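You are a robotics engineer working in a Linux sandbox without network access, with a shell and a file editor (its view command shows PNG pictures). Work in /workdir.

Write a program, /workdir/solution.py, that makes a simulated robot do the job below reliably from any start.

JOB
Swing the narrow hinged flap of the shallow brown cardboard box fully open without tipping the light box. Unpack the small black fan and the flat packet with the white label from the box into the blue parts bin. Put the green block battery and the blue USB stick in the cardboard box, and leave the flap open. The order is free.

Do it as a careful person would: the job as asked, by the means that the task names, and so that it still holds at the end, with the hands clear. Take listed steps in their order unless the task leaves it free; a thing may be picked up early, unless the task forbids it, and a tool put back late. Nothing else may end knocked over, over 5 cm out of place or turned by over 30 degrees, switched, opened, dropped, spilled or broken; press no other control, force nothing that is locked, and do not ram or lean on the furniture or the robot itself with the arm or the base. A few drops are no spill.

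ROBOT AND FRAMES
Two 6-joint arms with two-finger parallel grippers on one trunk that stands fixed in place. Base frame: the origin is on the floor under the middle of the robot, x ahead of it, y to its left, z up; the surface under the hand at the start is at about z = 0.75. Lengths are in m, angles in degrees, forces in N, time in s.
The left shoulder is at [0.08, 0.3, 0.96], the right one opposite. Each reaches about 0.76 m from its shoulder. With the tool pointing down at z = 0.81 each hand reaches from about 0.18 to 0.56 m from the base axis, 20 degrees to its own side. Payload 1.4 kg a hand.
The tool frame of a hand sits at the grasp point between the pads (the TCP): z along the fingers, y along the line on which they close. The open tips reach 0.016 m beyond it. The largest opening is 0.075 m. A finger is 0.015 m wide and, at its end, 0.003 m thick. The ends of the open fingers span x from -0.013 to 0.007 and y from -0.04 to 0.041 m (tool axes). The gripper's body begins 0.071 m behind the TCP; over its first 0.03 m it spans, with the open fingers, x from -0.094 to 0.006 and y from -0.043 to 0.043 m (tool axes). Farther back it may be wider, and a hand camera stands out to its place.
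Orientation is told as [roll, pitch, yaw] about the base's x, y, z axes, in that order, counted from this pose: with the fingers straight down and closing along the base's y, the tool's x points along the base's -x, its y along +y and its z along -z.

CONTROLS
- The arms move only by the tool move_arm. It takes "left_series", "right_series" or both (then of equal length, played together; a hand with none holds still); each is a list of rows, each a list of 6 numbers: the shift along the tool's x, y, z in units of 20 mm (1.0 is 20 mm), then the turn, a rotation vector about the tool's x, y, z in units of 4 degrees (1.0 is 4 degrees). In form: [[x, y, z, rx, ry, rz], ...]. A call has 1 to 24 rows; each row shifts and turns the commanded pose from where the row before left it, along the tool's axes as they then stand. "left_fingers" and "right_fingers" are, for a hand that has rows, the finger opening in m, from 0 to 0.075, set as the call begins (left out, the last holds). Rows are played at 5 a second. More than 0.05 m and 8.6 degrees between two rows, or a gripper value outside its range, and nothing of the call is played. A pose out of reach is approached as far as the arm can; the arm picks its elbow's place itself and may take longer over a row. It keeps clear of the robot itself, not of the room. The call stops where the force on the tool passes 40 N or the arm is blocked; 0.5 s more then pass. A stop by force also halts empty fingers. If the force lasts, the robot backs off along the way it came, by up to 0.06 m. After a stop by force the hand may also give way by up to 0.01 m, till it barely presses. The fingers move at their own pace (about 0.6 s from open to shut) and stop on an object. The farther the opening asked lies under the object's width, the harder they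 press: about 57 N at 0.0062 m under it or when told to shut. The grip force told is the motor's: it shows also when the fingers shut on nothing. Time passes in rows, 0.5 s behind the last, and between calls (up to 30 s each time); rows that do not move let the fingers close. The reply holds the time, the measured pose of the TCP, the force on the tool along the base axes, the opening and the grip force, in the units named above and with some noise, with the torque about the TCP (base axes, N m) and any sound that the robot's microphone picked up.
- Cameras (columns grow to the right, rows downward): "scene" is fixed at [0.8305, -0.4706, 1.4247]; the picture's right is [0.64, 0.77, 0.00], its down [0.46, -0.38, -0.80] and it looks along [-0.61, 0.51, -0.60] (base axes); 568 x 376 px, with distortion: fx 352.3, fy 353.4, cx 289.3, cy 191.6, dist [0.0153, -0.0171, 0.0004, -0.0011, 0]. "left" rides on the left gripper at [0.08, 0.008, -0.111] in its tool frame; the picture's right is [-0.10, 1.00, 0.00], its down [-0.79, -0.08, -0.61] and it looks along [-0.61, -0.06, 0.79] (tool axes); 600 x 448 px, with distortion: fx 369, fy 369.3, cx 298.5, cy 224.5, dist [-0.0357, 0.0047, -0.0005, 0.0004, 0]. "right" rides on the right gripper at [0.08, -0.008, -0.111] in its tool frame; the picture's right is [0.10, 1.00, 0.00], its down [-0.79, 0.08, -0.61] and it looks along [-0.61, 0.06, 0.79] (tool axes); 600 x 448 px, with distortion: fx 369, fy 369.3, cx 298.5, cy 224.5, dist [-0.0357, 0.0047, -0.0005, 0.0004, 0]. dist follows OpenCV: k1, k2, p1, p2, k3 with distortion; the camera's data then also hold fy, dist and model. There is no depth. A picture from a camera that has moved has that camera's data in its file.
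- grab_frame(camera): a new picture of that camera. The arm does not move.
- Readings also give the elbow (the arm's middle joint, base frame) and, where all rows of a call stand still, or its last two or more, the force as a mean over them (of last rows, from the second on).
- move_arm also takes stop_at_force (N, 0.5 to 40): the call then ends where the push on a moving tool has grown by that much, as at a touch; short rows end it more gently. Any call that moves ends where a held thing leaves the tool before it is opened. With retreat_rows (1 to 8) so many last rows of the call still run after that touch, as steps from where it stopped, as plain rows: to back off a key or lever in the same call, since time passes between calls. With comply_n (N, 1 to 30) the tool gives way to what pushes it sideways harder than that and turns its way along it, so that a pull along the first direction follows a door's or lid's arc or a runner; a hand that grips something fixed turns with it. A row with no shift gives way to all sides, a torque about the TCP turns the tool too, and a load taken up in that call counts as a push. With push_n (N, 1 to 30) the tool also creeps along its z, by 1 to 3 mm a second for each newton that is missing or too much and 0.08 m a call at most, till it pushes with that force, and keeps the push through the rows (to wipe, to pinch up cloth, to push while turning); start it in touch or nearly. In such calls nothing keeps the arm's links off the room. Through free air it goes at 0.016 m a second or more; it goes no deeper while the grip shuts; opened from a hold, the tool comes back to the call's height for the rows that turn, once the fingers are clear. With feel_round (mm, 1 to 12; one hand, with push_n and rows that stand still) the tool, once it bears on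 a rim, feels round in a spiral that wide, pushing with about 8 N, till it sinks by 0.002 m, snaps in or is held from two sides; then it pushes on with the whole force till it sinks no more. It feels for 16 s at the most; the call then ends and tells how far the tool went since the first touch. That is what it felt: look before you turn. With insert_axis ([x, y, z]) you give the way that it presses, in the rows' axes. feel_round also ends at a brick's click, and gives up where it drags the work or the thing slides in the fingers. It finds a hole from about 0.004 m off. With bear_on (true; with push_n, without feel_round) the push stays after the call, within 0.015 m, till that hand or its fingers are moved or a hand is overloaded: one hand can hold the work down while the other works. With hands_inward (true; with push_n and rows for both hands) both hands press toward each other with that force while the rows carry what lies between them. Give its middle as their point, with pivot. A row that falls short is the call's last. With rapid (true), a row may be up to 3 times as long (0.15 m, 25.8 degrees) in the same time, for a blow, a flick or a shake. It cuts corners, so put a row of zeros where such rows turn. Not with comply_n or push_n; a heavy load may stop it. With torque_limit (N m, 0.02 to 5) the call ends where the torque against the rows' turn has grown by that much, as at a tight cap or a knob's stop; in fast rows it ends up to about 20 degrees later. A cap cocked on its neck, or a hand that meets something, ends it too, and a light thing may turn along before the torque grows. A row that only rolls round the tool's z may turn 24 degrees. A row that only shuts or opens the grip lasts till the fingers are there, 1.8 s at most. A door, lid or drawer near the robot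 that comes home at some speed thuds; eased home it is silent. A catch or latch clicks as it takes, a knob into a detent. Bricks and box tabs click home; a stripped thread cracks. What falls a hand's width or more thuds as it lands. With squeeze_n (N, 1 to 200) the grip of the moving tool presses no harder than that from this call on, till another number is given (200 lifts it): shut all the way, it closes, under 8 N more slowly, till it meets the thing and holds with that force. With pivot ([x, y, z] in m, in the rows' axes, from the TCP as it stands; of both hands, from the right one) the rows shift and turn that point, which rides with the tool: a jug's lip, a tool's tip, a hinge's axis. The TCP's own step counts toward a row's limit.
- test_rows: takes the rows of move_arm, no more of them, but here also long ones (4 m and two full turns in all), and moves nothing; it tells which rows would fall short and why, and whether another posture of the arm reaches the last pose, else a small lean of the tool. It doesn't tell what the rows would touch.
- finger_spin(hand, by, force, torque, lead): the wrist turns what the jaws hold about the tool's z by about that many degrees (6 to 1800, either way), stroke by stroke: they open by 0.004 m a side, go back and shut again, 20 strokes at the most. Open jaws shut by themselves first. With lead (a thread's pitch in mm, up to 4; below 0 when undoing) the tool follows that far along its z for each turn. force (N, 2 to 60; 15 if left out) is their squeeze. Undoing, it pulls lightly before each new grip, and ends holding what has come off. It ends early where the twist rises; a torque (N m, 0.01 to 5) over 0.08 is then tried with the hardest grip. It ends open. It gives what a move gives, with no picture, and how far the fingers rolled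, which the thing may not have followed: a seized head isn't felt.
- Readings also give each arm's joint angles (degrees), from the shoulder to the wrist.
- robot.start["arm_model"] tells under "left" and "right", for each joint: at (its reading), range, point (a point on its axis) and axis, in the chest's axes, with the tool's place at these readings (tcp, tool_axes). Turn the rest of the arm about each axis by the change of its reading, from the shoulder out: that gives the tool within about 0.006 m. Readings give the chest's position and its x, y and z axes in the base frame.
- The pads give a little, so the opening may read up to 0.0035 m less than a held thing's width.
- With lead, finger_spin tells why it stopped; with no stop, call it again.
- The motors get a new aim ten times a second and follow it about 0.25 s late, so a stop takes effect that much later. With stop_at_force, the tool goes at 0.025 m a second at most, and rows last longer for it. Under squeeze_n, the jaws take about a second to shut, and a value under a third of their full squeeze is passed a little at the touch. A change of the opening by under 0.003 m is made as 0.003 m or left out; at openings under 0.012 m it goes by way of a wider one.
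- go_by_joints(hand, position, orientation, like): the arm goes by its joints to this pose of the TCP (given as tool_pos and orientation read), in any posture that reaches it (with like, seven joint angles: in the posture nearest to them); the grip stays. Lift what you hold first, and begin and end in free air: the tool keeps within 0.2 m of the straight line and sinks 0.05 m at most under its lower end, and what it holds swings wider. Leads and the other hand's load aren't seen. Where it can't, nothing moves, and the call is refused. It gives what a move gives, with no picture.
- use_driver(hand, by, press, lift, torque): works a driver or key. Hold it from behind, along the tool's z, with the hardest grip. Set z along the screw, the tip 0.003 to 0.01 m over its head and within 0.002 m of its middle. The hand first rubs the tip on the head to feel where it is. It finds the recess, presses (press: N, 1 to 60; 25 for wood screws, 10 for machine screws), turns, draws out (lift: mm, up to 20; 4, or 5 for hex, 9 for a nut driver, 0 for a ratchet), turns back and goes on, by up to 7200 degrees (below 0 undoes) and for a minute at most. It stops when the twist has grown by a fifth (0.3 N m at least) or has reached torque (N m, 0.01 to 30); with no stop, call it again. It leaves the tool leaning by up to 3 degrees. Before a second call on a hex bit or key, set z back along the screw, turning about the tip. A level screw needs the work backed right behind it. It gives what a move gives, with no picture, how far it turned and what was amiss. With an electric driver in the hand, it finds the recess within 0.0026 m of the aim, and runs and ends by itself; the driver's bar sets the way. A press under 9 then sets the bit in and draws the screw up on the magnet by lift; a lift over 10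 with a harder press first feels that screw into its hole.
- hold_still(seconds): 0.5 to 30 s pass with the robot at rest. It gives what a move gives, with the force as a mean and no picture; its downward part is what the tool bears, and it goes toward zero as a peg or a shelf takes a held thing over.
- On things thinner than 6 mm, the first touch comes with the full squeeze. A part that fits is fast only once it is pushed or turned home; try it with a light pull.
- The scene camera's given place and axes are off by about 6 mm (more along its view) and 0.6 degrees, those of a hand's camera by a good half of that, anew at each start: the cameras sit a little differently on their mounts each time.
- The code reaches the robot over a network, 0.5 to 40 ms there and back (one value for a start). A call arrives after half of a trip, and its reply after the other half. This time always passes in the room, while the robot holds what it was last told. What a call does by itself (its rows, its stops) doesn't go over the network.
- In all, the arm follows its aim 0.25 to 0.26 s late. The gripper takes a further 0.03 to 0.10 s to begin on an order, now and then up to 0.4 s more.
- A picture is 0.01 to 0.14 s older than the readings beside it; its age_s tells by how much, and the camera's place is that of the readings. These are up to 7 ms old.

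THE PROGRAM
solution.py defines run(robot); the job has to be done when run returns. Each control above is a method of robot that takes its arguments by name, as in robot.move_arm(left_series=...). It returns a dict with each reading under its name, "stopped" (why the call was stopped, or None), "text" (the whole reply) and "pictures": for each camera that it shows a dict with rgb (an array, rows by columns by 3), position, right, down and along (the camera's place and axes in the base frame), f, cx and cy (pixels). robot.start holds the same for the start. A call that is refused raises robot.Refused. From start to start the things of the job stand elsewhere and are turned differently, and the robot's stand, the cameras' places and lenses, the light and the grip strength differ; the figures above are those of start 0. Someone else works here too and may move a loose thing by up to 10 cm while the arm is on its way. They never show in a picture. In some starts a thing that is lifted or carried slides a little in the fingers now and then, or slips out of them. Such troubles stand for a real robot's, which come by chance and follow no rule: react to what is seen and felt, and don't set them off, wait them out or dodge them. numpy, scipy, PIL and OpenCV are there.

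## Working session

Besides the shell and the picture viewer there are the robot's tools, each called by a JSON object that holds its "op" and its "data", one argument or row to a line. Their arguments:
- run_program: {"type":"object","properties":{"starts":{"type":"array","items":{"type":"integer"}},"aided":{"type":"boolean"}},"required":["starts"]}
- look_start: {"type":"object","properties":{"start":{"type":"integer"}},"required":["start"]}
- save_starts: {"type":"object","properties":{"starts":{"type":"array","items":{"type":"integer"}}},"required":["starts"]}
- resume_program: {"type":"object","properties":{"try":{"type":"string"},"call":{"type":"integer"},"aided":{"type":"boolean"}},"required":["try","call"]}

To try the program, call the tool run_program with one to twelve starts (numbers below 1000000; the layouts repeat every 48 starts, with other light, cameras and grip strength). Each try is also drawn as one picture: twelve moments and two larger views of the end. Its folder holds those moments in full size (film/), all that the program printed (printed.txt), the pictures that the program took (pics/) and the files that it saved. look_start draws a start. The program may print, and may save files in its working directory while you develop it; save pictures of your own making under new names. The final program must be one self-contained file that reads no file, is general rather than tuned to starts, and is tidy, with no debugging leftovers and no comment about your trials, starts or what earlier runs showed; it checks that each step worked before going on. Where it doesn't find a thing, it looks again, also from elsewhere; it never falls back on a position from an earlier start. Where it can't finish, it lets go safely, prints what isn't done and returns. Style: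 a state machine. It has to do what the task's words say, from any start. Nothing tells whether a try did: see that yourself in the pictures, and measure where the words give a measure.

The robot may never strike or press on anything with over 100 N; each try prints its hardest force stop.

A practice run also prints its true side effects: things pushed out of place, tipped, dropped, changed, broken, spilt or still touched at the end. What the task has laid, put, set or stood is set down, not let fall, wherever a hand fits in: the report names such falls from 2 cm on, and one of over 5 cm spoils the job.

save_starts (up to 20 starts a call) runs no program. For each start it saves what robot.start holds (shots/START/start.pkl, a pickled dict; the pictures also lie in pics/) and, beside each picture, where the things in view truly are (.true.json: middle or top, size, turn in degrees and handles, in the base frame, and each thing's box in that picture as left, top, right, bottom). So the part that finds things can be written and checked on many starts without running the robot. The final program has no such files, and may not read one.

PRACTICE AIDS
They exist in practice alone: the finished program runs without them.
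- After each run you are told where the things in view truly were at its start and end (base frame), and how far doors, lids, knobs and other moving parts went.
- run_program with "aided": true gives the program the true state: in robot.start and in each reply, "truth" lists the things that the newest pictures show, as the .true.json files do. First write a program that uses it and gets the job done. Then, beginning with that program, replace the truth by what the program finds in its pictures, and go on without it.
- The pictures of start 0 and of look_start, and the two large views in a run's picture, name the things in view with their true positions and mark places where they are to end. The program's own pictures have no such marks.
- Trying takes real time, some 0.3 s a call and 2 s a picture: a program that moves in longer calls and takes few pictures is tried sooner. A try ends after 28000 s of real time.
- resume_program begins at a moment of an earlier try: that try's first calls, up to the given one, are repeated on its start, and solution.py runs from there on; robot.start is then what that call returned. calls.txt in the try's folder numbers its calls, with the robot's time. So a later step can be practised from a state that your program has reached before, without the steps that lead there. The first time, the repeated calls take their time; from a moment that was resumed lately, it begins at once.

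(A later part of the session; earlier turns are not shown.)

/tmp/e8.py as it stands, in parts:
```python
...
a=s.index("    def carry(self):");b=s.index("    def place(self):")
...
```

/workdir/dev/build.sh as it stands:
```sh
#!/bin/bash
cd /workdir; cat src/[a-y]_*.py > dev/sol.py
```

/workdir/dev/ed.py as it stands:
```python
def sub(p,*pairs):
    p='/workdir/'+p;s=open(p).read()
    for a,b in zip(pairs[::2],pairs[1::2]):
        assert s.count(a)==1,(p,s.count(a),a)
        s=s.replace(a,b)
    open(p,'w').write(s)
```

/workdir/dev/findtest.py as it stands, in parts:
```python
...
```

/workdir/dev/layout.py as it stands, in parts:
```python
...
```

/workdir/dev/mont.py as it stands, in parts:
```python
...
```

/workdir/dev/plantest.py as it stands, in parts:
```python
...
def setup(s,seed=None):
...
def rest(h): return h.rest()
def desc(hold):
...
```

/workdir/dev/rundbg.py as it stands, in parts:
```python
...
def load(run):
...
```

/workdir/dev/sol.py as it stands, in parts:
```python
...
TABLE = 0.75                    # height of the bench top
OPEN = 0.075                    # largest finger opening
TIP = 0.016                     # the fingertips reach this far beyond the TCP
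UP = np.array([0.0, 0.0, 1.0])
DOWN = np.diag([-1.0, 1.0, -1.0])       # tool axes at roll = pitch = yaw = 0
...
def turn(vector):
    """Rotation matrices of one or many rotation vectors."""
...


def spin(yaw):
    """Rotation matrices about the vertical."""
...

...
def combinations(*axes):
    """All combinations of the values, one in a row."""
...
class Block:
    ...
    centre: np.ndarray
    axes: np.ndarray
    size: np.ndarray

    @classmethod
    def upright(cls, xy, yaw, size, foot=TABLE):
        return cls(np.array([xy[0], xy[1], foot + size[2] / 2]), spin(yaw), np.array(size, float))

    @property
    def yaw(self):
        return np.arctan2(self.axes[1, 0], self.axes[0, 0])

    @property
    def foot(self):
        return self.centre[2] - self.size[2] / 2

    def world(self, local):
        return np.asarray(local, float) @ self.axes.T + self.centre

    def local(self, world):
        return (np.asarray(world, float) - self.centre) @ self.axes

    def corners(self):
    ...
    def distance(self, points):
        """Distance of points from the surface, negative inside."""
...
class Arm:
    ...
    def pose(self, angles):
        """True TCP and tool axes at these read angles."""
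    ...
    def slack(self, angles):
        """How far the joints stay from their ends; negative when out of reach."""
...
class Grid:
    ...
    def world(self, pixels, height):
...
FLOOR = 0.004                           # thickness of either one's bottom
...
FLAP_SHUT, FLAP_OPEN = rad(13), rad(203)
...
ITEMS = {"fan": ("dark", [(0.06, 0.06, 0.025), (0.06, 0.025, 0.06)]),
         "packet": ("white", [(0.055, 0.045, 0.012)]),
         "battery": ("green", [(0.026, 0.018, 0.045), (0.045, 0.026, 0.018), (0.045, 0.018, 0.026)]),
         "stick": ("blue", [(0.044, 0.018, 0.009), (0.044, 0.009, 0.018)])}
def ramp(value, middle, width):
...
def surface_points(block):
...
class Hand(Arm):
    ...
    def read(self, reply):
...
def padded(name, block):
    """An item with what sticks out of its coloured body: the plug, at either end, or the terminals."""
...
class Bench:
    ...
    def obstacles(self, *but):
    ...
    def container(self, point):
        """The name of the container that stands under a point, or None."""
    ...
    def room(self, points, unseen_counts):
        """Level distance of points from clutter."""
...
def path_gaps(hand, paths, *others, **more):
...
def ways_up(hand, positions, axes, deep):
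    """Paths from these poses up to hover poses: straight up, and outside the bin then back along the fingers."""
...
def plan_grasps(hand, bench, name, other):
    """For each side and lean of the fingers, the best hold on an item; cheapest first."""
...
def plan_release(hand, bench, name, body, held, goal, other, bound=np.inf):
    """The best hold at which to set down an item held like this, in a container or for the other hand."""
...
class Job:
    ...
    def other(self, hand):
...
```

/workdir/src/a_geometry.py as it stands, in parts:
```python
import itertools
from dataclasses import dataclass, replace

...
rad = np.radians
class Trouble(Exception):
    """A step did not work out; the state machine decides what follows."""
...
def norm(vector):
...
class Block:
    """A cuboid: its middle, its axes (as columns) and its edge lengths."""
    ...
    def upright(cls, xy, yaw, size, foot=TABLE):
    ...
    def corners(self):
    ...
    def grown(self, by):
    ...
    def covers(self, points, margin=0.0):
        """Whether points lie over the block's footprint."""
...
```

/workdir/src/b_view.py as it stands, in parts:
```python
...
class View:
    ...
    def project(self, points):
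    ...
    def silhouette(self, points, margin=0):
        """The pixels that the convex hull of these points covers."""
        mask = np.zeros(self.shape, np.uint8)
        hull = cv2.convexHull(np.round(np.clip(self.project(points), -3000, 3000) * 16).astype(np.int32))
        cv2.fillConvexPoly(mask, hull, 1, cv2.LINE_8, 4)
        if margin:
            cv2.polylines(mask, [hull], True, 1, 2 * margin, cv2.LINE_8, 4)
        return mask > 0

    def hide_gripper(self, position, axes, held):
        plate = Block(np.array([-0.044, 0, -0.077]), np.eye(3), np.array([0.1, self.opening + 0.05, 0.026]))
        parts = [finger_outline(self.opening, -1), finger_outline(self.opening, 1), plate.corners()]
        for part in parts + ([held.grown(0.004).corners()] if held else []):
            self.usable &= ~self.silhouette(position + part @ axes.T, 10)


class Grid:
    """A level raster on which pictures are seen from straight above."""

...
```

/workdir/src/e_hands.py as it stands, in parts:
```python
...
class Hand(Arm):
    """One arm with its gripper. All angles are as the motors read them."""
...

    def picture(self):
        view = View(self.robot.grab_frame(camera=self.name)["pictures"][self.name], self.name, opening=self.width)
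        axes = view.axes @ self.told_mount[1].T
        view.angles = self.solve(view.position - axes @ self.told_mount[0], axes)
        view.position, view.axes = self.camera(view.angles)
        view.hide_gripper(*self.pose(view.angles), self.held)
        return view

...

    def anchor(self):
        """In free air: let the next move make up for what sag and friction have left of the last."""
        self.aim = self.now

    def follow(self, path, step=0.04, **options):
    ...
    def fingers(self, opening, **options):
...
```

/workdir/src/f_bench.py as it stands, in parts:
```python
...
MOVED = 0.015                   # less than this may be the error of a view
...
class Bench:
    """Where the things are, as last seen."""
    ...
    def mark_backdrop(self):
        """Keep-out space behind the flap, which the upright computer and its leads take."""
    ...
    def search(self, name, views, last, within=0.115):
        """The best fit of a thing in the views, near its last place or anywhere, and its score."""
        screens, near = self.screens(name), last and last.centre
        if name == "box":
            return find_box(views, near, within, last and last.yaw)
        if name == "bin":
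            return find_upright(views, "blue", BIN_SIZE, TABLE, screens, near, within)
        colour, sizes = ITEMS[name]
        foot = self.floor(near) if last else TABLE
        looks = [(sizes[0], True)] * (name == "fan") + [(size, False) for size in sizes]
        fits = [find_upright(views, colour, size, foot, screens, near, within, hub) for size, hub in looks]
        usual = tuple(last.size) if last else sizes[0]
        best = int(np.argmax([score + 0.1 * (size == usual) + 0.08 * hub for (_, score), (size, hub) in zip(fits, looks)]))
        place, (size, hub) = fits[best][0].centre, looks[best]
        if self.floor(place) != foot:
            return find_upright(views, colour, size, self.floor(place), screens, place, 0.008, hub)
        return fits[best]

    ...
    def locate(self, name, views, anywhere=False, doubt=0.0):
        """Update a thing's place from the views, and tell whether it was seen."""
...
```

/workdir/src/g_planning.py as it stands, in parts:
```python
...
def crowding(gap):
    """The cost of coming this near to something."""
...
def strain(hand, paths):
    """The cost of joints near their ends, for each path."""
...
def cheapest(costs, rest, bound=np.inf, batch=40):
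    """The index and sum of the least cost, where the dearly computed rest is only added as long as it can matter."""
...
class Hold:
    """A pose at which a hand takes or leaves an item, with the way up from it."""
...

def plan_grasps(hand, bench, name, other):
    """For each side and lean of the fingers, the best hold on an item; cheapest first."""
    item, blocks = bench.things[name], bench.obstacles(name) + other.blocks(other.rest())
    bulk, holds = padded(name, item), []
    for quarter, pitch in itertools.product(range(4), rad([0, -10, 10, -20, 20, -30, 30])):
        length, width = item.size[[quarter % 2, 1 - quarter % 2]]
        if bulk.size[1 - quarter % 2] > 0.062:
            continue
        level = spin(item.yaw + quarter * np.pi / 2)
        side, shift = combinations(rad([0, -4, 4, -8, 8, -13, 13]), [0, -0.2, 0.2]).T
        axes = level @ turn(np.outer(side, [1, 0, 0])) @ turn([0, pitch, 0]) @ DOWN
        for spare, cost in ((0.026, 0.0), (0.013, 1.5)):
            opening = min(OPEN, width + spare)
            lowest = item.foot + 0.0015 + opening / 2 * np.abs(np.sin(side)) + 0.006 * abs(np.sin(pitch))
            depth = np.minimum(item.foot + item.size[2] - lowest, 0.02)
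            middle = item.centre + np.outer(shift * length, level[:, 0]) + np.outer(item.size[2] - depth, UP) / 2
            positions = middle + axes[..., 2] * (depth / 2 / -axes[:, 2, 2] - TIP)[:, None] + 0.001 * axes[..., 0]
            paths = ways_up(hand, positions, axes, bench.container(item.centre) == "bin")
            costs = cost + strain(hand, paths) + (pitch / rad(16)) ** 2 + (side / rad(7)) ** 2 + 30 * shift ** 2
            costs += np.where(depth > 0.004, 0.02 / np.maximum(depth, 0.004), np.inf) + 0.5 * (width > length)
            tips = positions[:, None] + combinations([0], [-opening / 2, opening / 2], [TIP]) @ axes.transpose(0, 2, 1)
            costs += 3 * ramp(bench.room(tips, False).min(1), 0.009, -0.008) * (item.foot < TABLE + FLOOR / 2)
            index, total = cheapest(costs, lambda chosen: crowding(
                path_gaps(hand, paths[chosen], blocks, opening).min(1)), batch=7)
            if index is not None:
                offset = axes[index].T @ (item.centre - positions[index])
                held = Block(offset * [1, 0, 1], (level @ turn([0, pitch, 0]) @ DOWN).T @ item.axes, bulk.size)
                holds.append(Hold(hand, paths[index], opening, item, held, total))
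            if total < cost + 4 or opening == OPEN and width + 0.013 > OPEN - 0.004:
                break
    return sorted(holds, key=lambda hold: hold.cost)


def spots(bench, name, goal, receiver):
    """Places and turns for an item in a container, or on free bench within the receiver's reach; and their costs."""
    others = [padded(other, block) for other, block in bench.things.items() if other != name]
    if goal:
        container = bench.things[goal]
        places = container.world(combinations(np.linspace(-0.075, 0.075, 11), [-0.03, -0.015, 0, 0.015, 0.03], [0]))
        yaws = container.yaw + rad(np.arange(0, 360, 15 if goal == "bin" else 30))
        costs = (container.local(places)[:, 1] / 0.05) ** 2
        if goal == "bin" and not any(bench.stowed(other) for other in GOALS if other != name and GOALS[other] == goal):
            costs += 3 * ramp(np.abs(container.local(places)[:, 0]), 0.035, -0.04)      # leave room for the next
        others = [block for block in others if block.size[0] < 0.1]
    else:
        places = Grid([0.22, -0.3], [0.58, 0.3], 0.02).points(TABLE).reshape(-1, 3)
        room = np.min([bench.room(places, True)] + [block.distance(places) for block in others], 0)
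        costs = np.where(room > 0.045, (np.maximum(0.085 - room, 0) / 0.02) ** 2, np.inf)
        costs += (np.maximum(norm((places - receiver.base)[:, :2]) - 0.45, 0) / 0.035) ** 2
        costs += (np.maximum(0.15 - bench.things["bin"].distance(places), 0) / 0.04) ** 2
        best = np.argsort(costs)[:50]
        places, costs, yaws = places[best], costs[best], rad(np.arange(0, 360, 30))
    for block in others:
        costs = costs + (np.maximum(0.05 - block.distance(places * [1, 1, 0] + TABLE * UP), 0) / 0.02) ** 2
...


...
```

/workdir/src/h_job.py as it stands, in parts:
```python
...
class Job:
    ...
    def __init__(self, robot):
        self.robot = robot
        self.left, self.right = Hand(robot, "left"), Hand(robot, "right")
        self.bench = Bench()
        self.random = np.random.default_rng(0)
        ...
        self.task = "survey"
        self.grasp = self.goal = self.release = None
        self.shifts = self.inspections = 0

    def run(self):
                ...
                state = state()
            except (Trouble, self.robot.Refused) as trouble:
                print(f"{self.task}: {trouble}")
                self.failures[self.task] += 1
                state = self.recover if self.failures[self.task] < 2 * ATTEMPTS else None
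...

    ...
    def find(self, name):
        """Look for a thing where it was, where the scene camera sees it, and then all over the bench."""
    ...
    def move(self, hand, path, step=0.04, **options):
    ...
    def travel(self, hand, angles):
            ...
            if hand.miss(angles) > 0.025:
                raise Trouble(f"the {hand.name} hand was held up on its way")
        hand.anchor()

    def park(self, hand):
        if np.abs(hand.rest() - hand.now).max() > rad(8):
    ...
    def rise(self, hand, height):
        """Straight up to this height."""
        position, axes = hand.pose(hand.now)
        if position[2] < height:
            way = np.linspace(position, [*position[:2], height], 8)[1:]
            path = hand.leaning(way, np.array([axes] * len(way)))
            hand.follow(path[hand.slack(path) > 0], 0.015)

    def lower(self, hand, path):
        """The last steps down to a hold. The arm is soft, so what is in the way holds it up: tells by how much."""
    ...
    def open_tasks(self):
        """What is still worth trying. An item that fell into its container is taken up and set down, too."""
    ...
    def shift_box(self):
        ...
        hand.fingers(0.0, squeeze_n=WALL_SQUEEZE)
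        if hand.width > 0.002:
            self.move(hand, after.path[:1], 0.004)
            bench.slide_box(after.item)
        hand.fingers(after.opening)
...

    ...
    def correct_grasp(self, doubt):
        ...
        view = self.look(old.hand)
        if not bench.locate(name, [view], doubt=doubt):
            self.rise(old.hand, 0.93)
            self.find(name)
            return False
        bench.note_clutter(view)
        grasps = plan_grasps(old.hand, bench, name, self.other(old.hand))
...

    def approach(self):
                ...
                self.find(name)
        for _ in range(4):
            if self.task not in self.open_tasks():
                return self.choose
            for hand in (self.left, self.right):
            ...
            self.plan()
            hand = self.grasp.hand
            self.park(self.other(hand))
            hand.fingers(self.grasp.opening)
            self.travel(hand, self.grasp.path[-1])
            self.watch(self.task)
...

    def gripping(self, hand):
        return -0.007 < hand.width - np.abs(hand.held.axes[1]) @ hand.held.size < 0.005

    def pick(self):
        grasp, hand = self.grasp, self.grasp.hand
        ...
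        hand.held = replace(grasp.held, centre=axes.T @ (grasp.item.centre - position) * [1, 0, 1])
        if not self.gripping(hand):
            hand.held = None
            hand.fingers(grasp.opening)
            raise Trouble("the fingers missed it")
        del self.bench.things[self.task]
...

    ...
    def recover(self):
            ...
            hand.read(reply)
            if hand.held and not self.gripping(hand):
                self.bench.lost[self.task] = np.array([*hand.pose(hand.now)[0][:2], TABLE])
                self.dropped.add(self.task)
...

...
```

```bash
cd /workdir; export OMP_NUM_THREADS=1; cp -r src src_bak_1340; python - <<'E'
import sys;sys.path.insert(0,'dev')
from ed import sub
sub('src/e_hands.py','''    def anchor(self):
        """In free air: let the next move make up for what sag and friction have left of the last."""
        self.aim = self.now
''','''    def anchor(self, share=0.55):
        """In free air: let the next move make up for the last one's miss, of which about half is lasting sag."""
        self.aim = self.aim + share * (self.now - self.aim)
''')
sub('src/h_job.py','''                raise Trouble(f"the {hand.name} hand was held up on its way")
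        hand.anchor()
''','''                raise Trouble(f"the {hand.name} hand was held up on its way")
            hand.anchor()
''','''            hand.anchor()
            self.move(hand, [angles], 0.003)
''','''            hand.anchor(1.0)
            self.move(hand, [angles], 0.003)
''','''        if not bench.locate(name, [view], doubt=doubt):
            self.rise(old.hand, 0.93)
            self.find(name)
            return False
''','''        if not bench.locate(name, [view], doubt=doubt) and not self.hidden:
            self.rise(old.hand, 0.93)
            self.find(name)
            self.hidden = norm(bench.things[name].centre - old.item.centre) < MOVED
            return False
''','''        for _ in range(4):
            if self.task not in self.open_tasks():
''','''        self.hidden = False
        for _ in range(4):
            if self.task not in self.open_tasks():
''','''        self.grasp = self.goal = self.release = None
''','''        self.grasp = self.goal = self.release = None
        self.hidden = False             # the item is in its place, but the hand cannot see it on its way down
''')
sub('src/g_planning.py','''            costs += np.where(depth > 0.004, 0.02 / np.maximum(depth, 0.004), np.inf) + 0.5 * (width > length)
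''','''            bite = depth - width / 2 * np.abs(np.sin(side))         # of the higher fingertip
            costs += np.where(bite > 0.004, 0.02 / np.maximum(bite, 0.004), np.inf) + 0.5 * (width > length)
''')
sub('src/b_view.py','''        """The pixels that the convex hull of these points covers."""
        mask = np.zeros(self.shape, np.uint8)
        hull = cv2.convexHull(np.round(np.clip(self.project(points), -3000, 3000) * 16).astype(np.int32))
        cv2.fillConvexPoly(mask, hull, 1, cv2.LINE_8, 4)
        if margin:
            cv2.polylines(mask, [hull], True, 1, 2 * margin, cv2.LINE_8, 4)
        return mask > 0
''','''        """The pixels that the convex hull of these points covers."""
        points = np.linspace(points[:, None], points, 20).reshape(-1, 3)
        points = points[(points - self.position) @ self.axes[:, 2] > 0.01]
        mask = np.zeros(self.shape, np.uint8)
        if len(points):
            hull = cv2.convexHull(np.round(self.project(points) * 4).astype(np.int32))
            cv2.fillConvexPoly(mask, hull, 1, cv2.LINE_8, 2)
            if margin:
                cv2.polylines(mask, [hull], True, 1, 2 * margin, cv2.LINE_8, 2)
        return mask > 0

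    def without(self, block):
        """A copy of the view, in which what this block covers is left out."""
        view = copy.copy(self)
        view.usable, view.maps = self.usable & ~self.silhouette(block.corners()), {}
        return view
''')
sub('src/a_geometry.py','import itertools\n','import copy\nimport itertools\n')
sub('src/f_bench.py','''        colour, sizes = ITEMS[name]
''','''        colour, sizes = ITEMS[name]
        if colour == "blue" and "bin" in self.things:       # in a picture it would run into the bin
            views = [view.without(self.things["bin"].grown(0.004)) for view in views]
''')
E
dev/build.sh; python - <<'E'
import sys,time;sys.path.insert(0,'dev')
from rundbg import *
d=load('020_start32');b=Bench();b.things=dict(d.things);b.flap=FLAP_OPEN;b.mark_backdrop()
b.things['stick']=Block.upright([0.366,0.032],rad(121),ITEMS['stick'][1][0])
for n in (63,64,66,67,68,70,71,72,74,75):
    t=time.time();k,s=b.search('stick',[d.views[n]],b.things['stick']);print(n,round(s,2),(k.centre*1000).round(),np.degrees(k.yaw).round(),k.size,round(time.time()-t,2))
E
```

```text
63 0.25 [448. -30. 754.] 121.0 [0.044 0.018 0.009] 0.42
64 0.57 [369.  29. 754.] 119.0 [0.044 0.018 0.009] 0.4
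66 0.89 [366.  32. 754.] 121.0 [0.044 0.018 0.009] 0.33
67 0.54 [366.  32. 754.] 121.0 [0.044 0.018 0.009] 0.36
68 0.89 [363.  30. 754.] 119.0 [0.044 0.018 0.009] 0.4
70 0.89 [366.  32. 754.] 119.0 [0.044 0.018 0.009] 0.38
71 0.54 [366.  32. 754.] 122.0 [0.044 0.018 0.009] 0.37
72 0.89 [365.  29. 754.] 119.0 [0.044 0.018 0.009] 0.36
74 0.89 [366.  32. 754.] 119.0 [0.044 0.018 0.009] 0.38
75 0.87 [366.  32. 754.] 121.0 [0.044 0.018 0.009] 0.44
```

```bash
cd /workdir; export OMP_NUM_THREADS=1; cat dev/plantest.py; time python dev/plantest.py 2 11 25 30
```

```text
import sys,types
sys.path.insert(0,'/workdir/dev')
from findtest import *
def setup(s,seed=None):
    st,T=start(s);robot=types.SimpleNamespace(start=st)
    H={h:Hand(robot,h) for h in('left','right')}
    if seed is not None:
        r=np.random.default_rng(seed)
        for h in H.values(): h.zero=r.normal(size=6)*rad([1,0.7,0.7,1.5,1.5,3])
    B=Bench();t=T['open mailer box'];box=B.things['box']=Block.upright(t['centre'],rad(t['yaw']+90),BOX_SIZE);B.mark_backdrop()
    t=T['blue parts bin'];B.things['bin']=Block.upright(t['centre'],rad(t['yaw']+90),BIN_SIZE)
    for k in ITEMS:
        t=T[NAMES[k]];B.things[k]=Block.upright(t['centre'],rad(t['yaw']),ITEMS[k][1][0],t['foot_top_z'][0])
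    P=B.grid.points(TABLE);L=box.local(P);L=L@spin(rad(-2))
    bare=(L[...,0]>-0.21)
    for c,sz,yw in(((0.075,0.206),(0.135,0.032),100),((0.07,0.42),(0.204,0.034),94),((0.2,0.3),(0.2,0.6),0)):
        bare&=~Block.upright(c,rad(yw),(*sz,1)).covers(L)
    B.bare=np.float32(2*bare-1);H['right'].heading=box.yaw+rad(8)
    return st,H,B
def rest(h): return h.rest()
def desc(hold):
    p,R=hold.hand.pose(hold.path[0]);return 'c%.1f lean%.0f roll%.0f'%(hold.cost,np.degrees(np.arccos(-R[2,2])),np.degrees(hold.path[0][5]))
if __name__=='__main__':
  for s in map(int,sys.argv[1:]):
    st,H,B=setup(s,s);rnd=np.random.default_rng(0);o=[];t0=time.time()
    for h in H.values():
        try:
            g0=h.gaps(h.now[None],B.obstacles(),OPEN)[0];p,g=plan_route(h,rest(h),B.obstacles(),rnd);o.append('%s %.0f>%.0f'%(h.name[0],g0*1000,g.min()*1000))
        except Trouble as e: o.append(str(e))
        h.now=rest(h)
    R,L=H['right'],H['left']
    bx=B.things['box']
    def shift():
      if not clear_of_robot(B,[B.things['box']],0.004)[0]:
        R.now=R.aim=R.rest();a,b=plan_shift(R,B,bx,L);g=b.item;cn=HINGE+[0.105,0,0]
        o.append('shift %s %.0f corner %s %s'%((bx.local(g.centre)[:2]*1000).round(),np.degrees(g.yaw-bx.yaw),((bx.local(g.world(cn))-cn)[:2]*1000).round(),desc(a)));B.slide_box(g)
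    shift()
    p,c=plan_flap(R,B,L);o.append('flap %.1f x%.2f'%(c,B.things['box'].local(R.pose(p[4])[0])[0] if p is not None else 9));B.flap=FLAP_OPEN;shift()
    print(s,' '.join(o),'%.1fs'%(time.time()-t0))
    for k in GOALS:
        o=[];t0=time.time()
        for leg in range(2):
            opts=[(plan_transfer(a,B,k,GOALS[k],b),a,b,GOALS[k]) for a,b in((R,L),(L,R))]
            o.append('direct %.1f %.1f'%(opts[0][0][1],opts[1][0][1]))
            if min(x[0][1] for x in opts)>12 and leg==0:
                rel=[(plan_transfer(a,B,k,None,b),a,b,None) for a,b in((R,L),(L,R))];opts+=[((x[0][0],x[0][1]+8),*x[1:]) for x in rel]
            (g,c),a,b,goal=min(opts,key=lambda x:x[0][1])
            if g is None: o.append('FAIL');break
            r=plan_release(a,B,k,g.item.size,g.held,goal,b);B.things[k]=r.item
            o.append('%s[%s]->%s[%s] %s;'%(a.name[0],desc(g),goal,desc(r),(B.things[goal].local(r.item.centre)[:2] if goal else r.item.centre[:2]).round(2)))
            if goal: break
        print('   ',k,' '.join(o),'%.1fs'%(time.time()-t0),flush=True)
2 l 24>25 r 50>52 flap 6.6 x-0.08 0.3s
    fan direct inf inf r[c3.1 lean8 roll-78]->None[c6.6 lean0 roll89] [ 0.46 -0.04]; direct inf 3.7 l[c1.5 lean4 roll102]->bin[c2.3 lean0 roll-12] [-0.06  0.  ]; 3.6s
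    packet direct inf inf r[c7.7 lean20 roll15]->None[c4.3 lean20 roll-14] [0.46 0.1 ]; direct inf 11.0 l[c7.7 lean11 roll-90]->bin[c3.3 lean10 roll-102] [ 0.05 -0.02]; 7.3s
    battery direct 1.4 inf r[c1.4 lean10 roll27]->box[c0.0 lean10 roll-16] [-0.06 -0.  ]; 1.6s
    stick direct 8.1 inf r[c8.1 lean30 roll3]->box[c0.0 lean30 roll-18] [ 0.02 -0.  ]; 0.9s
11 l -5>-3 r 40>39 flap 8.6 x-0.07 0.2s
    fan direct inf inf r[c6.6 lean16 roll-71]->None[c6.6 lean10 roll34] [ 0.46 -0.02]; direct inf 5.3 l[c2.7 lean4 roll-34]->bin[c2.5 lean0 roll18] [-0.06 -0.  ]; 3.5s
    packet direct inf inf r[c9.2 lean30 roll23]->None[c6.1 lean30 roll70] [0.46 0.  ]; direct inf 7.1 l[c2.5 lean10 roll-5]->bin[c4.6 lean10 roll108] [0.03 0.03]; 5.6s
    battery direct 6.0 5.4 l[c5.0 lean30 roll4]->box[c0.4 lean30 roll-5] [-0.06  0.03]; 1.8s
    stick direct 5.6 inf r[c5.2 lean20 roll-9]->box[c0.4 lean20 roll-10] [-0.03 -0.02]; 1.1s
25 l 29>31 r 60>60 flap 6.6 x-0.08 0.3s
    fan direct inf inf r[c3.2 lean13 roll-81]->None[c9.0 lean14 roll41] [0.46 0.06]; direct inf 6.4 l[c3.9 lean4 roll-33]->bin[c2.5 lean0 roll61] [ 0.06 -0.  ]; 3.2s
    packet direct inf inf r[c8.0 lean20 roll15]->None[c8.2 lean20 roll75] [0.46 0.06]; direct inf 7.8 l[c3.9 lean10 roll-4]->bin[c4.0 lean10 roll54] [-0.03 -0.  ]; 4.6s
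    battery direct 1.0 inf r[c1.0 lean0 roll-89]->box[c0.0 lean0 roll97] [-0.04  0.  ]; 2.0s
    stick direct 6.4 inf r[c5.2 lean20 roll77]->box[c1.2 lean25 roll8] [ 0.03 -0.03]; 1.8s
30 l -5>-4 r 47>49 flap 6.6 x-0.08 0.3s
    fan direct inf inf r[c2.9 lean8 roll-80]->None[c3.2 lean0 roll-106] [0.46 0.04]; direct inf 3.5 l[c1.2 lean0 roll75]->bin[c2.3 lean0 roll42] [-0.06 -0.  ]; 3.5s
    packet direct inf inf r[c7.5 lean20 roll13]->None[c3.2 lean20 roll39] [0.46 0.04]; direct inf 7.3 l[c2.1 lean0 roll-37]->bin[c5.3 lean5 roll-51] [ 0.03 -0.03]; 5.2s
    battery direct 4.5 inf r[c4.5 lean30 roll-3]->box[c0.0 lean30 roll-50] [0. 0.]; 1.4s
    stick direct inf inf l[c3.0 lean0 roll96]->None[c2.4 lean0 roll100] [ 0.48 -0.04]; direct 3.9 inf r[c3.5 lean10 roll1]->box[c0.4 lean10 roll100] [-0.06 -0.  ]; 2.2s
real	0m51.525s
user	0m51.303s
sys	0m0.153s
```

```bash
cd /workdir; grep "#17[0-9] \|#16[0-3] " runs/017_start9/log.txt | grep -v "view\|see [bfps][ioat]\(n\|x\|c\|i\)\|stay" | cut -c1-150; echo; grep "#15[3-9] \|#14[3-6] " runs/017_start47/log.txt | grep -v "view\|see [bfps][ioat]\(n\|x\|c\|i\)\|stay" | cut -c1-150; grep -h TROUBLE runs/017*/log.txt | cut -c1-100
```

```text
 410/628 #160     play r 9 [449 124 786] miss [-1.1 -2.4 -3.7] w51.9 F [-5 -6 0] 
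 412/630 #161     play r 2 [450 124 786] miss [-0.5 -1.9 -3.1] w25.8 F [-5 -5 1] {'right_fingers': 0.0, 'squeeze_n': 30}
 415/633 #162     play r 12 [423 107 882] miss [-1.3 -1.7 -11.5] w25.5 F [5 4 -1] 
 415/633 #162 CARRY battery
 420/638 #163     play r 21 [510 -156 892] miss [-1.0 -0.9 -4.8] w25.5 F [8 3 1] 
 427/1341 #170   release cost 0.5 [513 -139 776]
 427/1341 #170 PLACE battery
 432/1349 #171     play r 11 [517 -146 830] miss [-0.8 0.8 -0.4] w25.5 F [5 1 0] 
 434/1354 #172     play r 8 [516 -142 809] miss [1.1 -0.3 5.8] w25.5 F [2 -0 3] 
 437/1359 #173     play r 9 [517 -142 809] miss [1.6 0.1 17.1] w25.5 F [6 0 9] 
 438/1362 #174     play r 2 [517 -143 810] miss [2.5 -0.5 18.7] w36.4 F [3 2 0] {'right_fingers': 0.037}
 442/1367 #175     play r 12 [532 -167 897] miss [1.1 -0.8 0.3] w36.4 F [-14 -2 -3] 
 443/1369 #176     play r 2 [531 -167 895] miss [0.5 -0.7 -1.9] w75.0 F [2 -0 -1] {'right_fingers': 0.075}
 443/1374 #178   see battery [59] 0.75 [512 -135 776] yaw 33 [26 18 45] err [-11 6 -2] moved [-1 4]
 443/1374 #178 APPROACH battery
 443/1374 #178 APPROACH stick
 443/1374 #178 PLAN stick
 443/1375 #178   plan right -> box cost 8.0 lean 30 roll -10 open 44 cpu 1.0
 450/1382 #179     play r 2 [532 -167 898] miss [1.2 -0.2 1.1] w42.9 F [-0 0 -0] {'right_fingers': 0.044}

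 354/525 #143   see battery [46] 0.88 [309 -100 772] yaw 112 [26 18 45] err [-8 0 -2] moved [1 -1]
 354/527 #143 PICK battery
 358/531 #144     play r 8 [311 -102 803] miss [1.3 -1.0 0.4] w44.1 F [-1 1 1] 
 360/533 #145     play r 8 [312 -101 792] miss [2.2 -0.6 1.0] w44.1 F [-1 -0 2] 
 362/535 #146     play r 2 [312 -102 791] miss [2.6 -1.4 -0.5] w17.1 F [-1 -2 1] {'right_fingers': 0.0, 'squeeze_n': 30}
 377/563 #153     play r 11 [224 -381 835] miss [1.3 0.6 -0.4] w16.8 F [-0 1 1] 
 379/566 #154     play r 8 [221 -381 811] miss [-1.4 0.2 3.1] w16.8 F [-2 2 6] 
 381/568 #155     play r 8 [223 -383 809] miss [-0.3 -1.3 13.1] w16.8 F [-4 4 22] 
 384/570 #156     play r 2 [223 -383 811] miss [0.2 -2.0 15.1] w28.7 F [-1 1 -0] {'right_fingers': 0.029}
 386/572 #157     play r 12 [224 -382 908] miss [0.8 -0.6 2.9] w28.7 F [-2 -1 -2] 
 388/573 #158     play r 2 [224 -382 908] miss [0.8 -0.9 3.0] w75.1 F [-1 -0 -3] {'right_fingers': 0.075}
 455/1381 #187 TROUBLE its place does not stay where it was seen
 496/1477 #205 TROUBLE its place does not stay where it was seen
 536/1580 #223 TROUBLE its place does not stay where it was seen
 193/286 #68 TROUBLE the right hand was stopped: stopped in row 7 (right hand): the held thing left 
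 268/434 #100 TROUBLE there is no room to set it down
 275/441 #102 TROUBLE there is no room to set it down
 279/446 #104 TROUBLE there is no room to set it down
 282/451 #106 TROUBLE there is no room to set it down
 286/456 #108 TROUBLE there is no room to set it down
 504/1514 #205 TROUBLE its place does not stay where it was seen
```

```bash
cd /workdir; export OMP_NUM_THREADS=1; python - <<'E'
import sys;sys.path.insert(0,'dev')
from ed import sub
sub('src/h_job.py','''    def gripping(self, hand):
        return -0.007 < hand.width - np.abs(hand.held.axes[1]) @ hand.held.size < 0.005

''','','''        position, axes = hand.pose(hand.now)
        hand.held = replace(grasp.held, centre=axes.T @ (grasp.item.centre - position) * [1, 0, 1])
        if not self.gripping(hand):
            hand.held = None
            hand.fingers(grasp.opening)
            raise Trouble("the fingers missed it")
''','''        if not -0.007 < hand.width - np.abs(grasp.held.axes[1]) @ grasp.held.size < 0.005:
            hand.fingers(grasp.opening)
            raise Trouble("the fingers missed it")
        position, axes = hand.pose(hand.now)
        hand.held = replace(grasp.held, centre=axes.T @ (grasp.item.centre - position) * [1, 0, 1])
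''','''        hand = self.grasp.hand
        if not self.gripping(hand):
            raise Trouble("it slipped out of the fingers")
''','''        hand = self.grasp.hand
        if hand.shut:
            raise Trouble("it slipped out of the fingers")
''','''        if not self.gripping(hand):
            raise Trouble("it slipped out of the fingers")
        if held_up > 0.018:
''','''        if hand.shut:
            raise Trouble("it slipped out of the fingers")
        if held_up > (0.032 if self.failures[name] else 0.022):     # if it has slid in the fingers, it touches early
''','''            if hand.held and not self.gripping(hand):
''','''            if hand.held and hand.shut:
''','''        if hand.width > 0.002:
            self.move(hand, after.path[:1], 0.004)
''','''        if not hand.shut:
            self.move(hand, after.path[:1], 0.004)
''','''            except (Trouble, self.robot.Refused) as trouble:
                print(f"{self.task}: {trouble}")
''','''            except self.troubles as trouble:
                print(f"{self.task}: {trouble}")
''','''            except (Trouble, self.robot.Refused) as trouble:
                print(f"the {hand.name} hand stays''','''            except self.troubles as trouble:
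                print(f"the {hand.name} hand stays''','''        self.left, self.right = Hand(robot, "left"), Hand(robot, "right")
''','''        self.troubles = Trouble, robot.Refused, ValueError, cv2.error       # the last two: a fit without a solution
        self.left, self.right = Hand(robot, "left"), Hand(robot, "right")
''')
sub('src/e_hands.py','''    def picture(self):
''','''    @property
    def shut(self):
        """Whether the fingers have met, with nothing between them."""
        return self.width < 0.002

    def picture(self):
''')
sub('src/g_planning.py','''        costs += (np.maximum(0.15 - bench.things["bin"].distance(places), 0) / 0.04) ** 2
''','''        if "bin" in bench.things:
            costs += (np.maximum(0.15 - bench.things["bin"].distance(places), 0) / 0.04) ** 2
''','rad([0, -10, 10, -20, 20, -30, 30])','rad([0, -10, 10, -20, 20, -30, 30, -40])')
E
grep -n "gripping" src/*.py; dev/build.sh; (python dev/plantest.py $(seq 0 2 47 | grep -vx 34) > /tmp/p0.txt 2>&1 &  python dev/plantest.py $(seq 1 2 47| grep -vx 19) > /tmp/p1.txt 2>&1; wait); cat /tmp/p0.txt /tmp/p1.txt > /tmp/p.txt; grep -c . /tmp/p.txt; grep -n "FAIL\|Error\|no free\|flap inf" /tmp/p.txt | cut -c1-200; python - <<'E'
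import re,numpy as np
s=None
for l in open('/tmp/p.txt'):
    if l[0].isdigit(): s=l.split()[0];continue
    c=[float(x) for x in re.findall(r'\[c([\d.]+)',l)]
    if c and (max(c)>10 or 'lean4' in l.replace('lean4 ','')): print(s,l.strip()[:190])
E
```

```text
230
115:    stick direct inf inf FAIL 1.8s
18 fan direct 12.1 inf r[c1.6 lean10 roll-75]->bin[c10.4 lean19 roll39] [-0.03  0.02]; 2.4s
```

```bash
cd /workdir; export OMP_NUM_THREADS=1; sed -n 111,115p /tmp/p.txt | cut -c1-200; grep -c "lean4[0-9]" /tmp/p.txt; grep "lean4[0-9]" /tmp/p.txt | cut -c1-150; python dev/layout.py 46
```

```text
46 l 13>16 r -10>-8 flap 6.6 x-0.08 0.3s
    fan direct inf inf r[c1.1 lean0 roll-71]->None[c0.1 lean0 roll68] [0.44 0.04]; direct inf 3.3 l[c1.0 lean0 roll85]->bin[c2.3 lean0 roll96] [-0.06 -0.  ]; 4.4s
    packet direct inf inf r[c2.6 lean0 roll108]->None[c0.1 lean0 roll98] [0.44 0.04]; direct inf 2.7 l[c2.5 lean10 roll111]->bin[c0.2 lean10 roll-82] [0.04 0.  ]; 6.0s
    battery direct 8.1 6.9 l[c4.6 lean20 roll66]->box[c2.3 lean24 roll-10] [-0.08  0.03]; 2.4s
    stick direct inf inf FAIL 1.8s
0
46 box [ 0.56 -0.12] 2 bin [0.5 0.3] -90
```

View /workdir/shots/46/pics/000_scene.png

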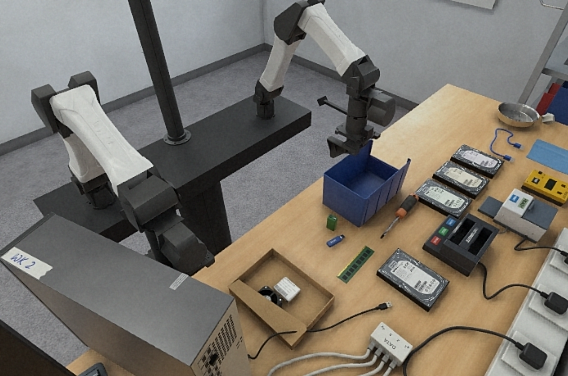

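```bash
cd /workdir; export OMP_NUM_THREADS=1; python - <<'E'
import sys;sys.path.insert(0,'dev')
from plantest import *
st,H,B=setup(46,46);R,L=H['right'],H['left'];B.flap=FLAP_OPEN
for h in H.values(): h.now=h.rest()
print({k:((b.centre*1000).round(),np.degrees(b.yaw).round()) for k,b in B.things.items()})
B.things['battery']=Block.upright(B.things['box'].world([-0.08,0.03,0]),0,ITEMS['battery'][1][0],0.754);del B.things['fan'],B.things['packet']
for a,b in((R,L),(L,R)):
    G=plan_grasps(a,B,'stick',b);print(a.name,[desc(g) for g in G])
    for g in G[:10]: print([ (r and desc(r)) for r in (plan_release(a,B,'stick',g.item.size,g.held,goal,b) for goal in('box',None))])
E
```

```text
{'box': (array([ 565., -125.,  765.]), np.float64(2.0)), 'bin': (array([503., 299., 812.]), np.float64(-90.0)), 'fan': (array([ 556., -167.,  766.]), np.float64(-88.0)), 'packet': (array([ 565., -105.,  760.]), np.float64(0.0)), 'battery': (array([514., 131., 772.]), np.float64(-172.0)), 'stick': (array([555., 101., 754.]), np.float64(77.0))}
right []
left []
```

```bash
cd /workdir; export OMP_NUM_THREADS=1; cat > /tmp/g.py <<'E'
import sys;sys.path.insert(0,'dev')
from plantest import *
import sol
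np.set_printoptions(precision=0,suppress=True,linewidth=170)
st,H,B=setup(46,46);R,L=H['right'],H['left'];B.flap=FLAP_OPEN
for h in H.values(): h.now=h.rest()
del B.things['fan'],B.things['packet'],B.things['battery']
print(np.degrees(L.zero),np.degrees(L.low),np.degrees(L.high))
item=B.things['stick']
for hand,other in((L,R),(R,L)):
  for q in (0,2):
    for pitch in (0,-10,10,-20,20,-30,30):
        axes=spin(item.yaw+q*np.pi/2)@turn([0,rad(pitch),0])@DOWN
        pos=item.centre-axes[:,2]*0.013
        p=ways_up(hand,pos[None],axes[None],False)
        print(hand.name,q,pitch,np.degrees(p[0,0]),np.degrees(hand.slack(p[0])),path_gaps(hand,p,B.obstacles('stick'),0.044)[0]*1000)
E
python /tmp/g.py
```

```text
[-1.  1. -0.  1. -2. -4.] [-173.  -88.   12.  -74.  -88. -118.] [148. 118. 161. 102.  88. 118.]
left 0 0 [-17.  75.  17.  86.   2. -90.] [ 5.  3. 20. 18. 14.  8. 17.] [-19. -14. -15.  -5.  -5.   9.  26.]
left 0 -10 [-20.  81.   4.  94.  12. -93.] [-8. 17. 15. 12.  7. 18. 10.] [-5. -7. -5. -3.  8. 25. 46.]
left 0 10 [-13.  75.  21.  83.  -8. -87.] [ 9.  7.  5. 20. 17. 12. 20.] [-22. -22. -15. -15.  -5.  -2.   9.]
left 0 -20 [-24.  nan  nan  nan  21. -97.] [-57.   8.   5.  19.  15.   5.  15.] [nan  4.  4.  8. 25. 46. 60.]
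left 0 20 [-10.  77.  20.  82. -18. -83.] [ 8.  7.  5. 19. 16. 11. 19.] [-33. -33. -27. -21.  -9.  -5.  -4.]
left 0 -30 [ -27.   nan   nan   nan   31. -102.] [-57.  13.  11.   6.  13.   7.  11.] [nan 18. 18. 29. 42. 60. 60.]
left 0 30 [ -8.  82.  14.  85. -28. -80.] [ 2. 17. 17. 15. 12.  4. 13.] [-32. -35. -35. -31. -15.  -5.  -5.]
left 2 0 [-26.  nan  nan  nan   2.  81.] [-57.   8.   5.  20.  17.  11.  20.] [nan  6. 19. 31. 51. 60. 60.]
left 2 -10 [-23.  81.   5.  91.  -8.  84.] [-7. 17. 15. 13.  9. 20. 14.] [-7. -8.  2. 17. 36. 45. 48.]
left 2 10 [-29.  nan  nan  nan  11.  77.] [-57.  13.  11.   8.  20.  13.   4.] [nan 18. 31. 46. 60. 60. 60.]
left 2 -20 [-19.  75.  18.  83. -18.  87.] [ 6.  4. 20. 18. 15. 10. 20.] [-12.  -9.  -8.  -2.  13.  27.  28.]
left 2 20 [-32.  nan  nan  nan  21.  74.] [-57.  13.  12.   7.  18.  10.  16.] [nan 31. 42. 57. 60. 60. 60.]
left 2 -30 [-16.  74.  21.  81. -28.  90.] [ 9.  8.  6. 20. 17. 12. 20.] [-11. -11. -11.  -6.  -7.   7.   7.]
left 2 30 [-34.  nan  nan  nan  29.  70.] [-57.   6.   5.  16.   9.  14.  18.] [nan 31. 39. 43. 46. 57. 60.]
right 0 0 [ 41.  nan  nan  nan  -0. -35.] [-57.  11.  10.   8.   4.  17.  12.] [nan  4.  4.  5. 16. 32. 44.]
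right 0 -10 [ 40.  nan  nan  nan   6. -36.] [-57.  14.  13.  13.  13.  12.   9.] [nan 14. 14. 20. 32. 47. 60.]
right 0 10 [ 43.  nan  nan  nan  -6. -33.] [-57. -57. -57. -57. -57. -57. -57.] [nan nan nan nan nan nan nan]
right 0 -20 [ 38.  nan  nan  nan  12. -36.] [-57.  15.  14.  16.  19.  20.  21.] [nan 25. 25. 34. 47. 60. 60.]
right 0 20 [ 44.  nan  nan  nan -11. -30.] [-57. -57. -57. -57. -57. -57. -57.] [nan nan nan nan nan nan nan]
right 0 -30 [ 36.  nan  nan  nan  19. -36.] [-57.  15.  14.  18.   6.  11.  15.] [nan 16. 28. 40. 59. 60. 60.]
right 0 30 [ 45.  nan  nan  nan -16. -27.] [-57. -57. -57. -57. -57. -57. -57.] [nan nan nan nan nan nan nan]
right 2 0 [ 36.  nan  nan  nan  -0. 141.] [-57. -57. -57. -57. -57. -57. -57.] [nan nan nan nan nan nan nan]
right 2 -10 [ 38.  nan  nan  nan  -7. 143.] [-57. -57. -57. -57. -57. -57. -57.] [nan nan nan nan nan nan nan]
right 2 10 [ 35.  nan  nan  nan   6. 139.] [-57. -57. -57. -57. -57. -57. -57.] [nan nan nan nan nan nan nan]
right 2 -20 [ 40.  nan  nan  nan -12. 146.] [-57. -57. -57. -57. -57. -57. -57.] [nan nan nan nan nan nan nan]
right 2 20 [ 33.  nan  nan  nan  13. 138.] [-57. -57. -57. -57. -57. -57. -57.] [nan nan nan nan nan nan nan]
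right 2 -30 [ 42.  nan  nan  nan -17. 150.] [-57. -57. -57. -57. -57. -57. -57.] [nan nan nan nan nan nan nan]
right 2 30 [ 31.  74.  33.  50.  21. 139.] [-21. -21. -21. -20. -19. -18. -17.] [16. 22. 28. 30. 42. 60. 60.]
```

```bash
cd /workdir; export OMP_NUM_THREADS=1; python - <<'E'
import sys;sys.path.insert(0,'dev')
from ed import sub
s=open('src/g_planning.py').read()
a=s.index('def plan_grasps');b=s.index('def spots')
new='''def plan_grasps(hand, bench, name, other):
    """For each side and lean of the fingers, the best hold on an item; cheapest first."""
    item, blocks = bench.things[name], bench.obstacles(name) + other.blocks(other.rest())
    bulk, holds = padded(name, item), []
    for quarter, pitch in itertools.product(range(4), rad([0, -10, 10, -20, 20, -30, 30, -40])):
        length, width = item.size[[quarter % 2, 1 - quarter % 2]]
        if bulk.size[1 - quarter % 2] > 0.062:
            continue
        level = spin(item.yaw + quarter * np.pi / 2)
        skews = rad([0, -10, 10, -20, 20] if width < 0.03 else [0])     # a narrow item turns in as the fingers shut
        side, skew, shift = combinations(rad([0, -4, 4, -8, 8, -13, 13]), skews, [0, -0.2, 0.2]).T
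        axes = level @ spin(skew) @ turn(np.outer(side, [1, 0, 0])) @ turn([0, pitch, 0]) @ DOWN
        awkward = (pitch / rad(16)) ** 2 + (side / rad(7)) ** 2 + np.abs(skew) / rad(3) + 30 * shift ** 2
        for spare, cost in ((0.026, 0.0), (0.013, 1.5)):
            opening = min(OPEN, width + spare + 0.0)
            lowest = item.foot + 0.0015 + opening / 2 * np.abs(np.sin(side)) + 0.006 * abs(np.sin(pitch))
            depth = np.minimum(item.foot + item.size[2] - lowest, 0.02)
            middle = item.centre + np.outer(shift * length, level[:, 0]) + np.outer(item.size[2] - depth, UP) / 2
            positions = middle + axes[..., 2] * (depth / 2 / -axes[:, 2, 2] - TIP)[:, None] + 0.001 * axes[..., 0]
            paths = ways_up(hand, positions, axes, bench.container(item.centre) == "bin")
            costs = cost + awkward + strain(hand, paths) + 0.5 * (width > length)
            costs += np.where(np.abs(skew) < rad(1000 * spare), 0, np.inf)
            bite = depth - width / 2 * np.abs(np.sin(side))         # of the higher fingertip
            costs += np.where(bite > 0.004, 0.02 / np.maximum(bite, 0.004), np.inf)
            tips = positions[:, None] + combinations([0], [-opening / 2, opening / 2], [TIP]) @ axes.transpose(0, 2, 1)
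            costs += 3 * ramp(bench.room(tips, False).min(1), 0.009, -0.008) * (item.foot < TABLE + FLOOR / 2)
            index, total = cheapest(costs, lambda chosen: crowding(
                path_gaps(hand, paths[chosen], blocks, opening).min(1)), batch=7)
            if index is not None:
                offset = axes[index].T @ (item.centre - positions[index])
                held = Block(offset * [1, 0, 1], (level @ turn([0, pitch, 0]) @ DOWN).T @ item.axes, bulk.size)
                holds.append(Hold(hand, paths[index], opening, item, held, total))
            if total < cost + 4 or opening == OPEN and width + 0.013 > OPEN - 0.004:
                break
    return sorted(holds, key=lambda hold: hold.cost)


'''
new=new.replace("width + spare + 0.0)","width + spare)").replace("            costs += np.where(np.abs(skew) < rad(1000 * spare), 0, np.inf)\n","            costs[width / np.cos(skew) + 0.012 * np.abs(np.tan(skew)) > opening - 0.01] = np.inf\n")
open('src/g_planning.py','w').write(s[:a]+new+s[b:])
E
dev/build.sh; python dev/plantest.py 46 30 2 11 | grep -v "fan\|packet" | cut -c1-200
```

```text
46 l 13>16 r -10>-8 flap 6.6 x-0.08 0.7s
    battery direct 8.1 6.9 l[c4.6 lean20 roll66]->box[c2.3 lean24 roll-10] [-0.08  0.03]; 5.0s
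    stick direct inf 18.5 l[c8.9 lean11 roll87]->None[c1.4 lean10 roll106] [0.42 0.  ]; direct 2.7 inf r[c2.7 lean0 roll10]->box[c0.0 lean0 roll104] [-0.02  0.  ]; 6.0s
30 l -5>-4 r 47>49 flap 6.6 x-0.08 0.3s
    battery direct 4.5 inf r[c4.5 lean30 roll-3]->box[c0.0 lean30 roll-50] [0. 0.]; 3.2s
    stick direct 14.1 inf l[c3.0 lean0 roll96]->None[c2.4 lean0 roll100] [ 0.48 -0.04]; direct 3.9 inf r[c3.5 lean10 roll1]->box[c0.4 lean10 roll100] [-0.06 -0.  ]; 5.1s
2 l 24>25 r 50>52 flap 6.6 x-0.08 0.3s
    battery direct 1.4 inf r[c1.4 lean10 roll27]->box[c0.0 lean10 roll-16] [-0.06 -0.  ]; 3.3s
    stick direct 8.1 inf r[c8.1 lean30 roll3]->box[c0.0 lean30 roll-18] [ 0.02 -0.  ]; 1.5s
11 l -5>-3 r 40>39 flap 8.6 x-0.07 0.2s
    battery direct 6.0 5.4 l[c5.0 lean30 roll4]->box[c0.4 lean30 roll-5] [-0.06  0.03]; 3.1s
    stick direct 5.6 inf r[c5.2 lean20 roll-9]->box[c0.4 lean20 roll-10] [-0.03 -0.02]; 1.7s
```

```bash
cd /workdir; export OMP_NUM_THREADS=1; cat > dev/reachtest.py <<'E'
import sys;sys.path.insert(0,'/workdir/dev')
from plantest import *
mode=sys.argv[1]
for s in map(int,sys.argv[2:]):
  o=[]
  for seed in range(3):
    st,H,B=setup(s,100*s+seed);R,L=H['right'],H['left'];B.flap=FLAP_OPEN;r=np.random.default_rng(seed+s*7)
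    for h in H.values(): h.now=h.rest()
    for k in ('stick','battery','fan','packet'):
        if mode=='move' and k=='fan': continue
        keep=B.things[k]
        if mode=='move':
            for _ in range(200):
                a=r.uniform(0,2*np.pi);b=replace(keep,centre=keep.centre+r.uniform(0.05,0.1)*np.array([np.cos(a),np.sin(a),0]))
                pts=surface_points(padded(k,b))
                if min(x.distance(pts).min() for x in B.obstacles(k))>0.005 and B.container(b.centre)==B.container(keep.centre) and (k=='packet' or B.room(pts,True).min()>0.005): break
            else: continue
            B.things[k]=b
        c=[min([g.cost for g in plan_grasps(a,B,k,b)],default=99) for a,b in((R,L),(L,R))]
        if min(c)>8: o.append('%s %s y%.0f %.0f/%.0f'%(k,(B.things[k].centre[:2]*1000).round(),np.degrees(B.things[k].yaw),*c))
        B.things[k]=keep
        if k=='fan': del B.things[k]
  if o: print(s,'; '.join(o),flush=True)
E
time (python dev/reachtest.py fix $(seq 0 2 47 | grep -vx 34) > /tmp/p0.txt 2>&1 &  python dev/reachtest.py fix $(seq 1 2 47| grep -vx 19) > /tmp/p1.txt 2>&1; wait); cat /tmp/p0.txt /tmp/p1.txt
```

```text
Still running in the background as job /tmp/bash_jobs.1000/8cc89fd584f5 (pid 15208).
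```

```bash
cat /tmp/bash_jobs.1000/8cc89fd584f5/stdout | cut -c1-260
```

```text
0 stick [292.   1.] y-129 9/9; stick [292.   1.] y-129 9/9; stick [292.   1.] y-129 9/9
2 stick [578.  39.] y-149 8/11; stick [578.  39.] y-149 8/10; stick [578.  39.] y-149 8/10
14 fan [ 204. -441.] y-133 99/99
26 stick [338.  19.] y-81 15/10; stick [338.  19.] y-81 15/10; stick [338.  19.] y-81 14/10
30 stick [547.  97.] y50 99/9; stick [547.  97.] y50 99/9; stick [547.  97.] y50 99/9
46 stick [555. 101.] y77 99/10; stick [555. 101.] y77 99/10; stick [555. 101.] y77 99/10
11 packet [615. -55.] y0 9/99; packet [615. -55.] y0 9/99; packet [615. -55.] y0 9/99
39 stick [435.  10.] y134 10/12; stick [435.  10.] y134 11/12; stick [435.  10.] y134 11/12
45 stick [337.  65.] y-104 10/15; stick [337.  65.] y-104 10/14; stick [337.  65.] y-104 10/15
47 fan [ 204. -441.] y-133 17/99
```

```bash
cd /workdir; export OMP_NUM_THREADS=1; sed -i 's/if min(c)>8:/if min(c)>(8 if mode=="fix" else 50):/' dev/reachtest.py; time (python dev/reachtest.py move $(seq 0 2 47 | grep -vx 34) > /tmp/p0.txt 2>&1 &  python dev/reachtest.py move $(seq 1 2 47| grep -vx 19) > /tmp/p1.txt 2>&1; wait); cat /tmp/p0.txt /tmp/p1.txt | cut -c1-260
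```

```text
Still running in the background as job /tmp/bash_jobs.1000/7f8fcf96f60d (pid 15273).
```

```bash
cat /tmp/bash_jobs.1000/7f8fcf96f60d/stdout | cut -c1-260
```

```text
0 packet [ 478. -206.] y0 99/99
2 packet [ 557. -139.] y0 99/99
4 packet [401. -96.] y0 99/99
6 packet [ 345. -465.] y-45 99/99
8 packet [ 408. -136.] y0 99/99
10 packet [ 261. -481.] y-45 99/99
12 packet [ 451. -142.] y0 99/99
14 packet [ 309. -436.] y-45 99/99; packet [ 225. -349.] y-45 99/99
18 packet [407. -92.] y0 99/99; packet [ 520. -159.] y0 99/99
20 packet [405. -93.] y0 99/99
22 stick [444.  48.] y175 99/99; stick [425.  57.] y175 99/99
24 packet [ 520. -141.] y0 99/99
28 packet [458. -90.] y0 99/99
30 stick [625. 105.] y50 99/99; stick [618.  64.] y50 99/99; packet [ 664. -134.] y0 99/99
32 packet [ 459. -146.] y0 99/99
36 packet [ 521. -138.] y0 99/99; stick [457. 114.] y-9 99/99; packet [ 523. -140.] y0 99/99
42 stick [321. 130.] y164 99/99; packet [524. -84.] y0 99/99
44 stick [457. -32.] y27 99/99; packet [ 622. -154.] y0 99/99
3 packet [ 261. -483.] y-45 99/99; packet [ 209. -365.] y-45 99/99
5 packet [577. -84.] y0 99/99
9 stick [590.  46.] y-129 99/99
17 packet [ 578. -205.] y0 99/99
25 packet [ 672. -135.] y0 99/99; packet [ 676. -141.] y0 99/99
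31 packet [ 522. -190.] y0 99/99
33 packet [ 622. -162.] y0 99/99
35 packet [ 577. -139.] y0 99/99
37 packet [504. -92.] y0 99/99
41 packet [527. -90.] y0 99/99
43 packet [ 580. -163.] y0 99/99; packet [451. -89.] y0 99/99
```

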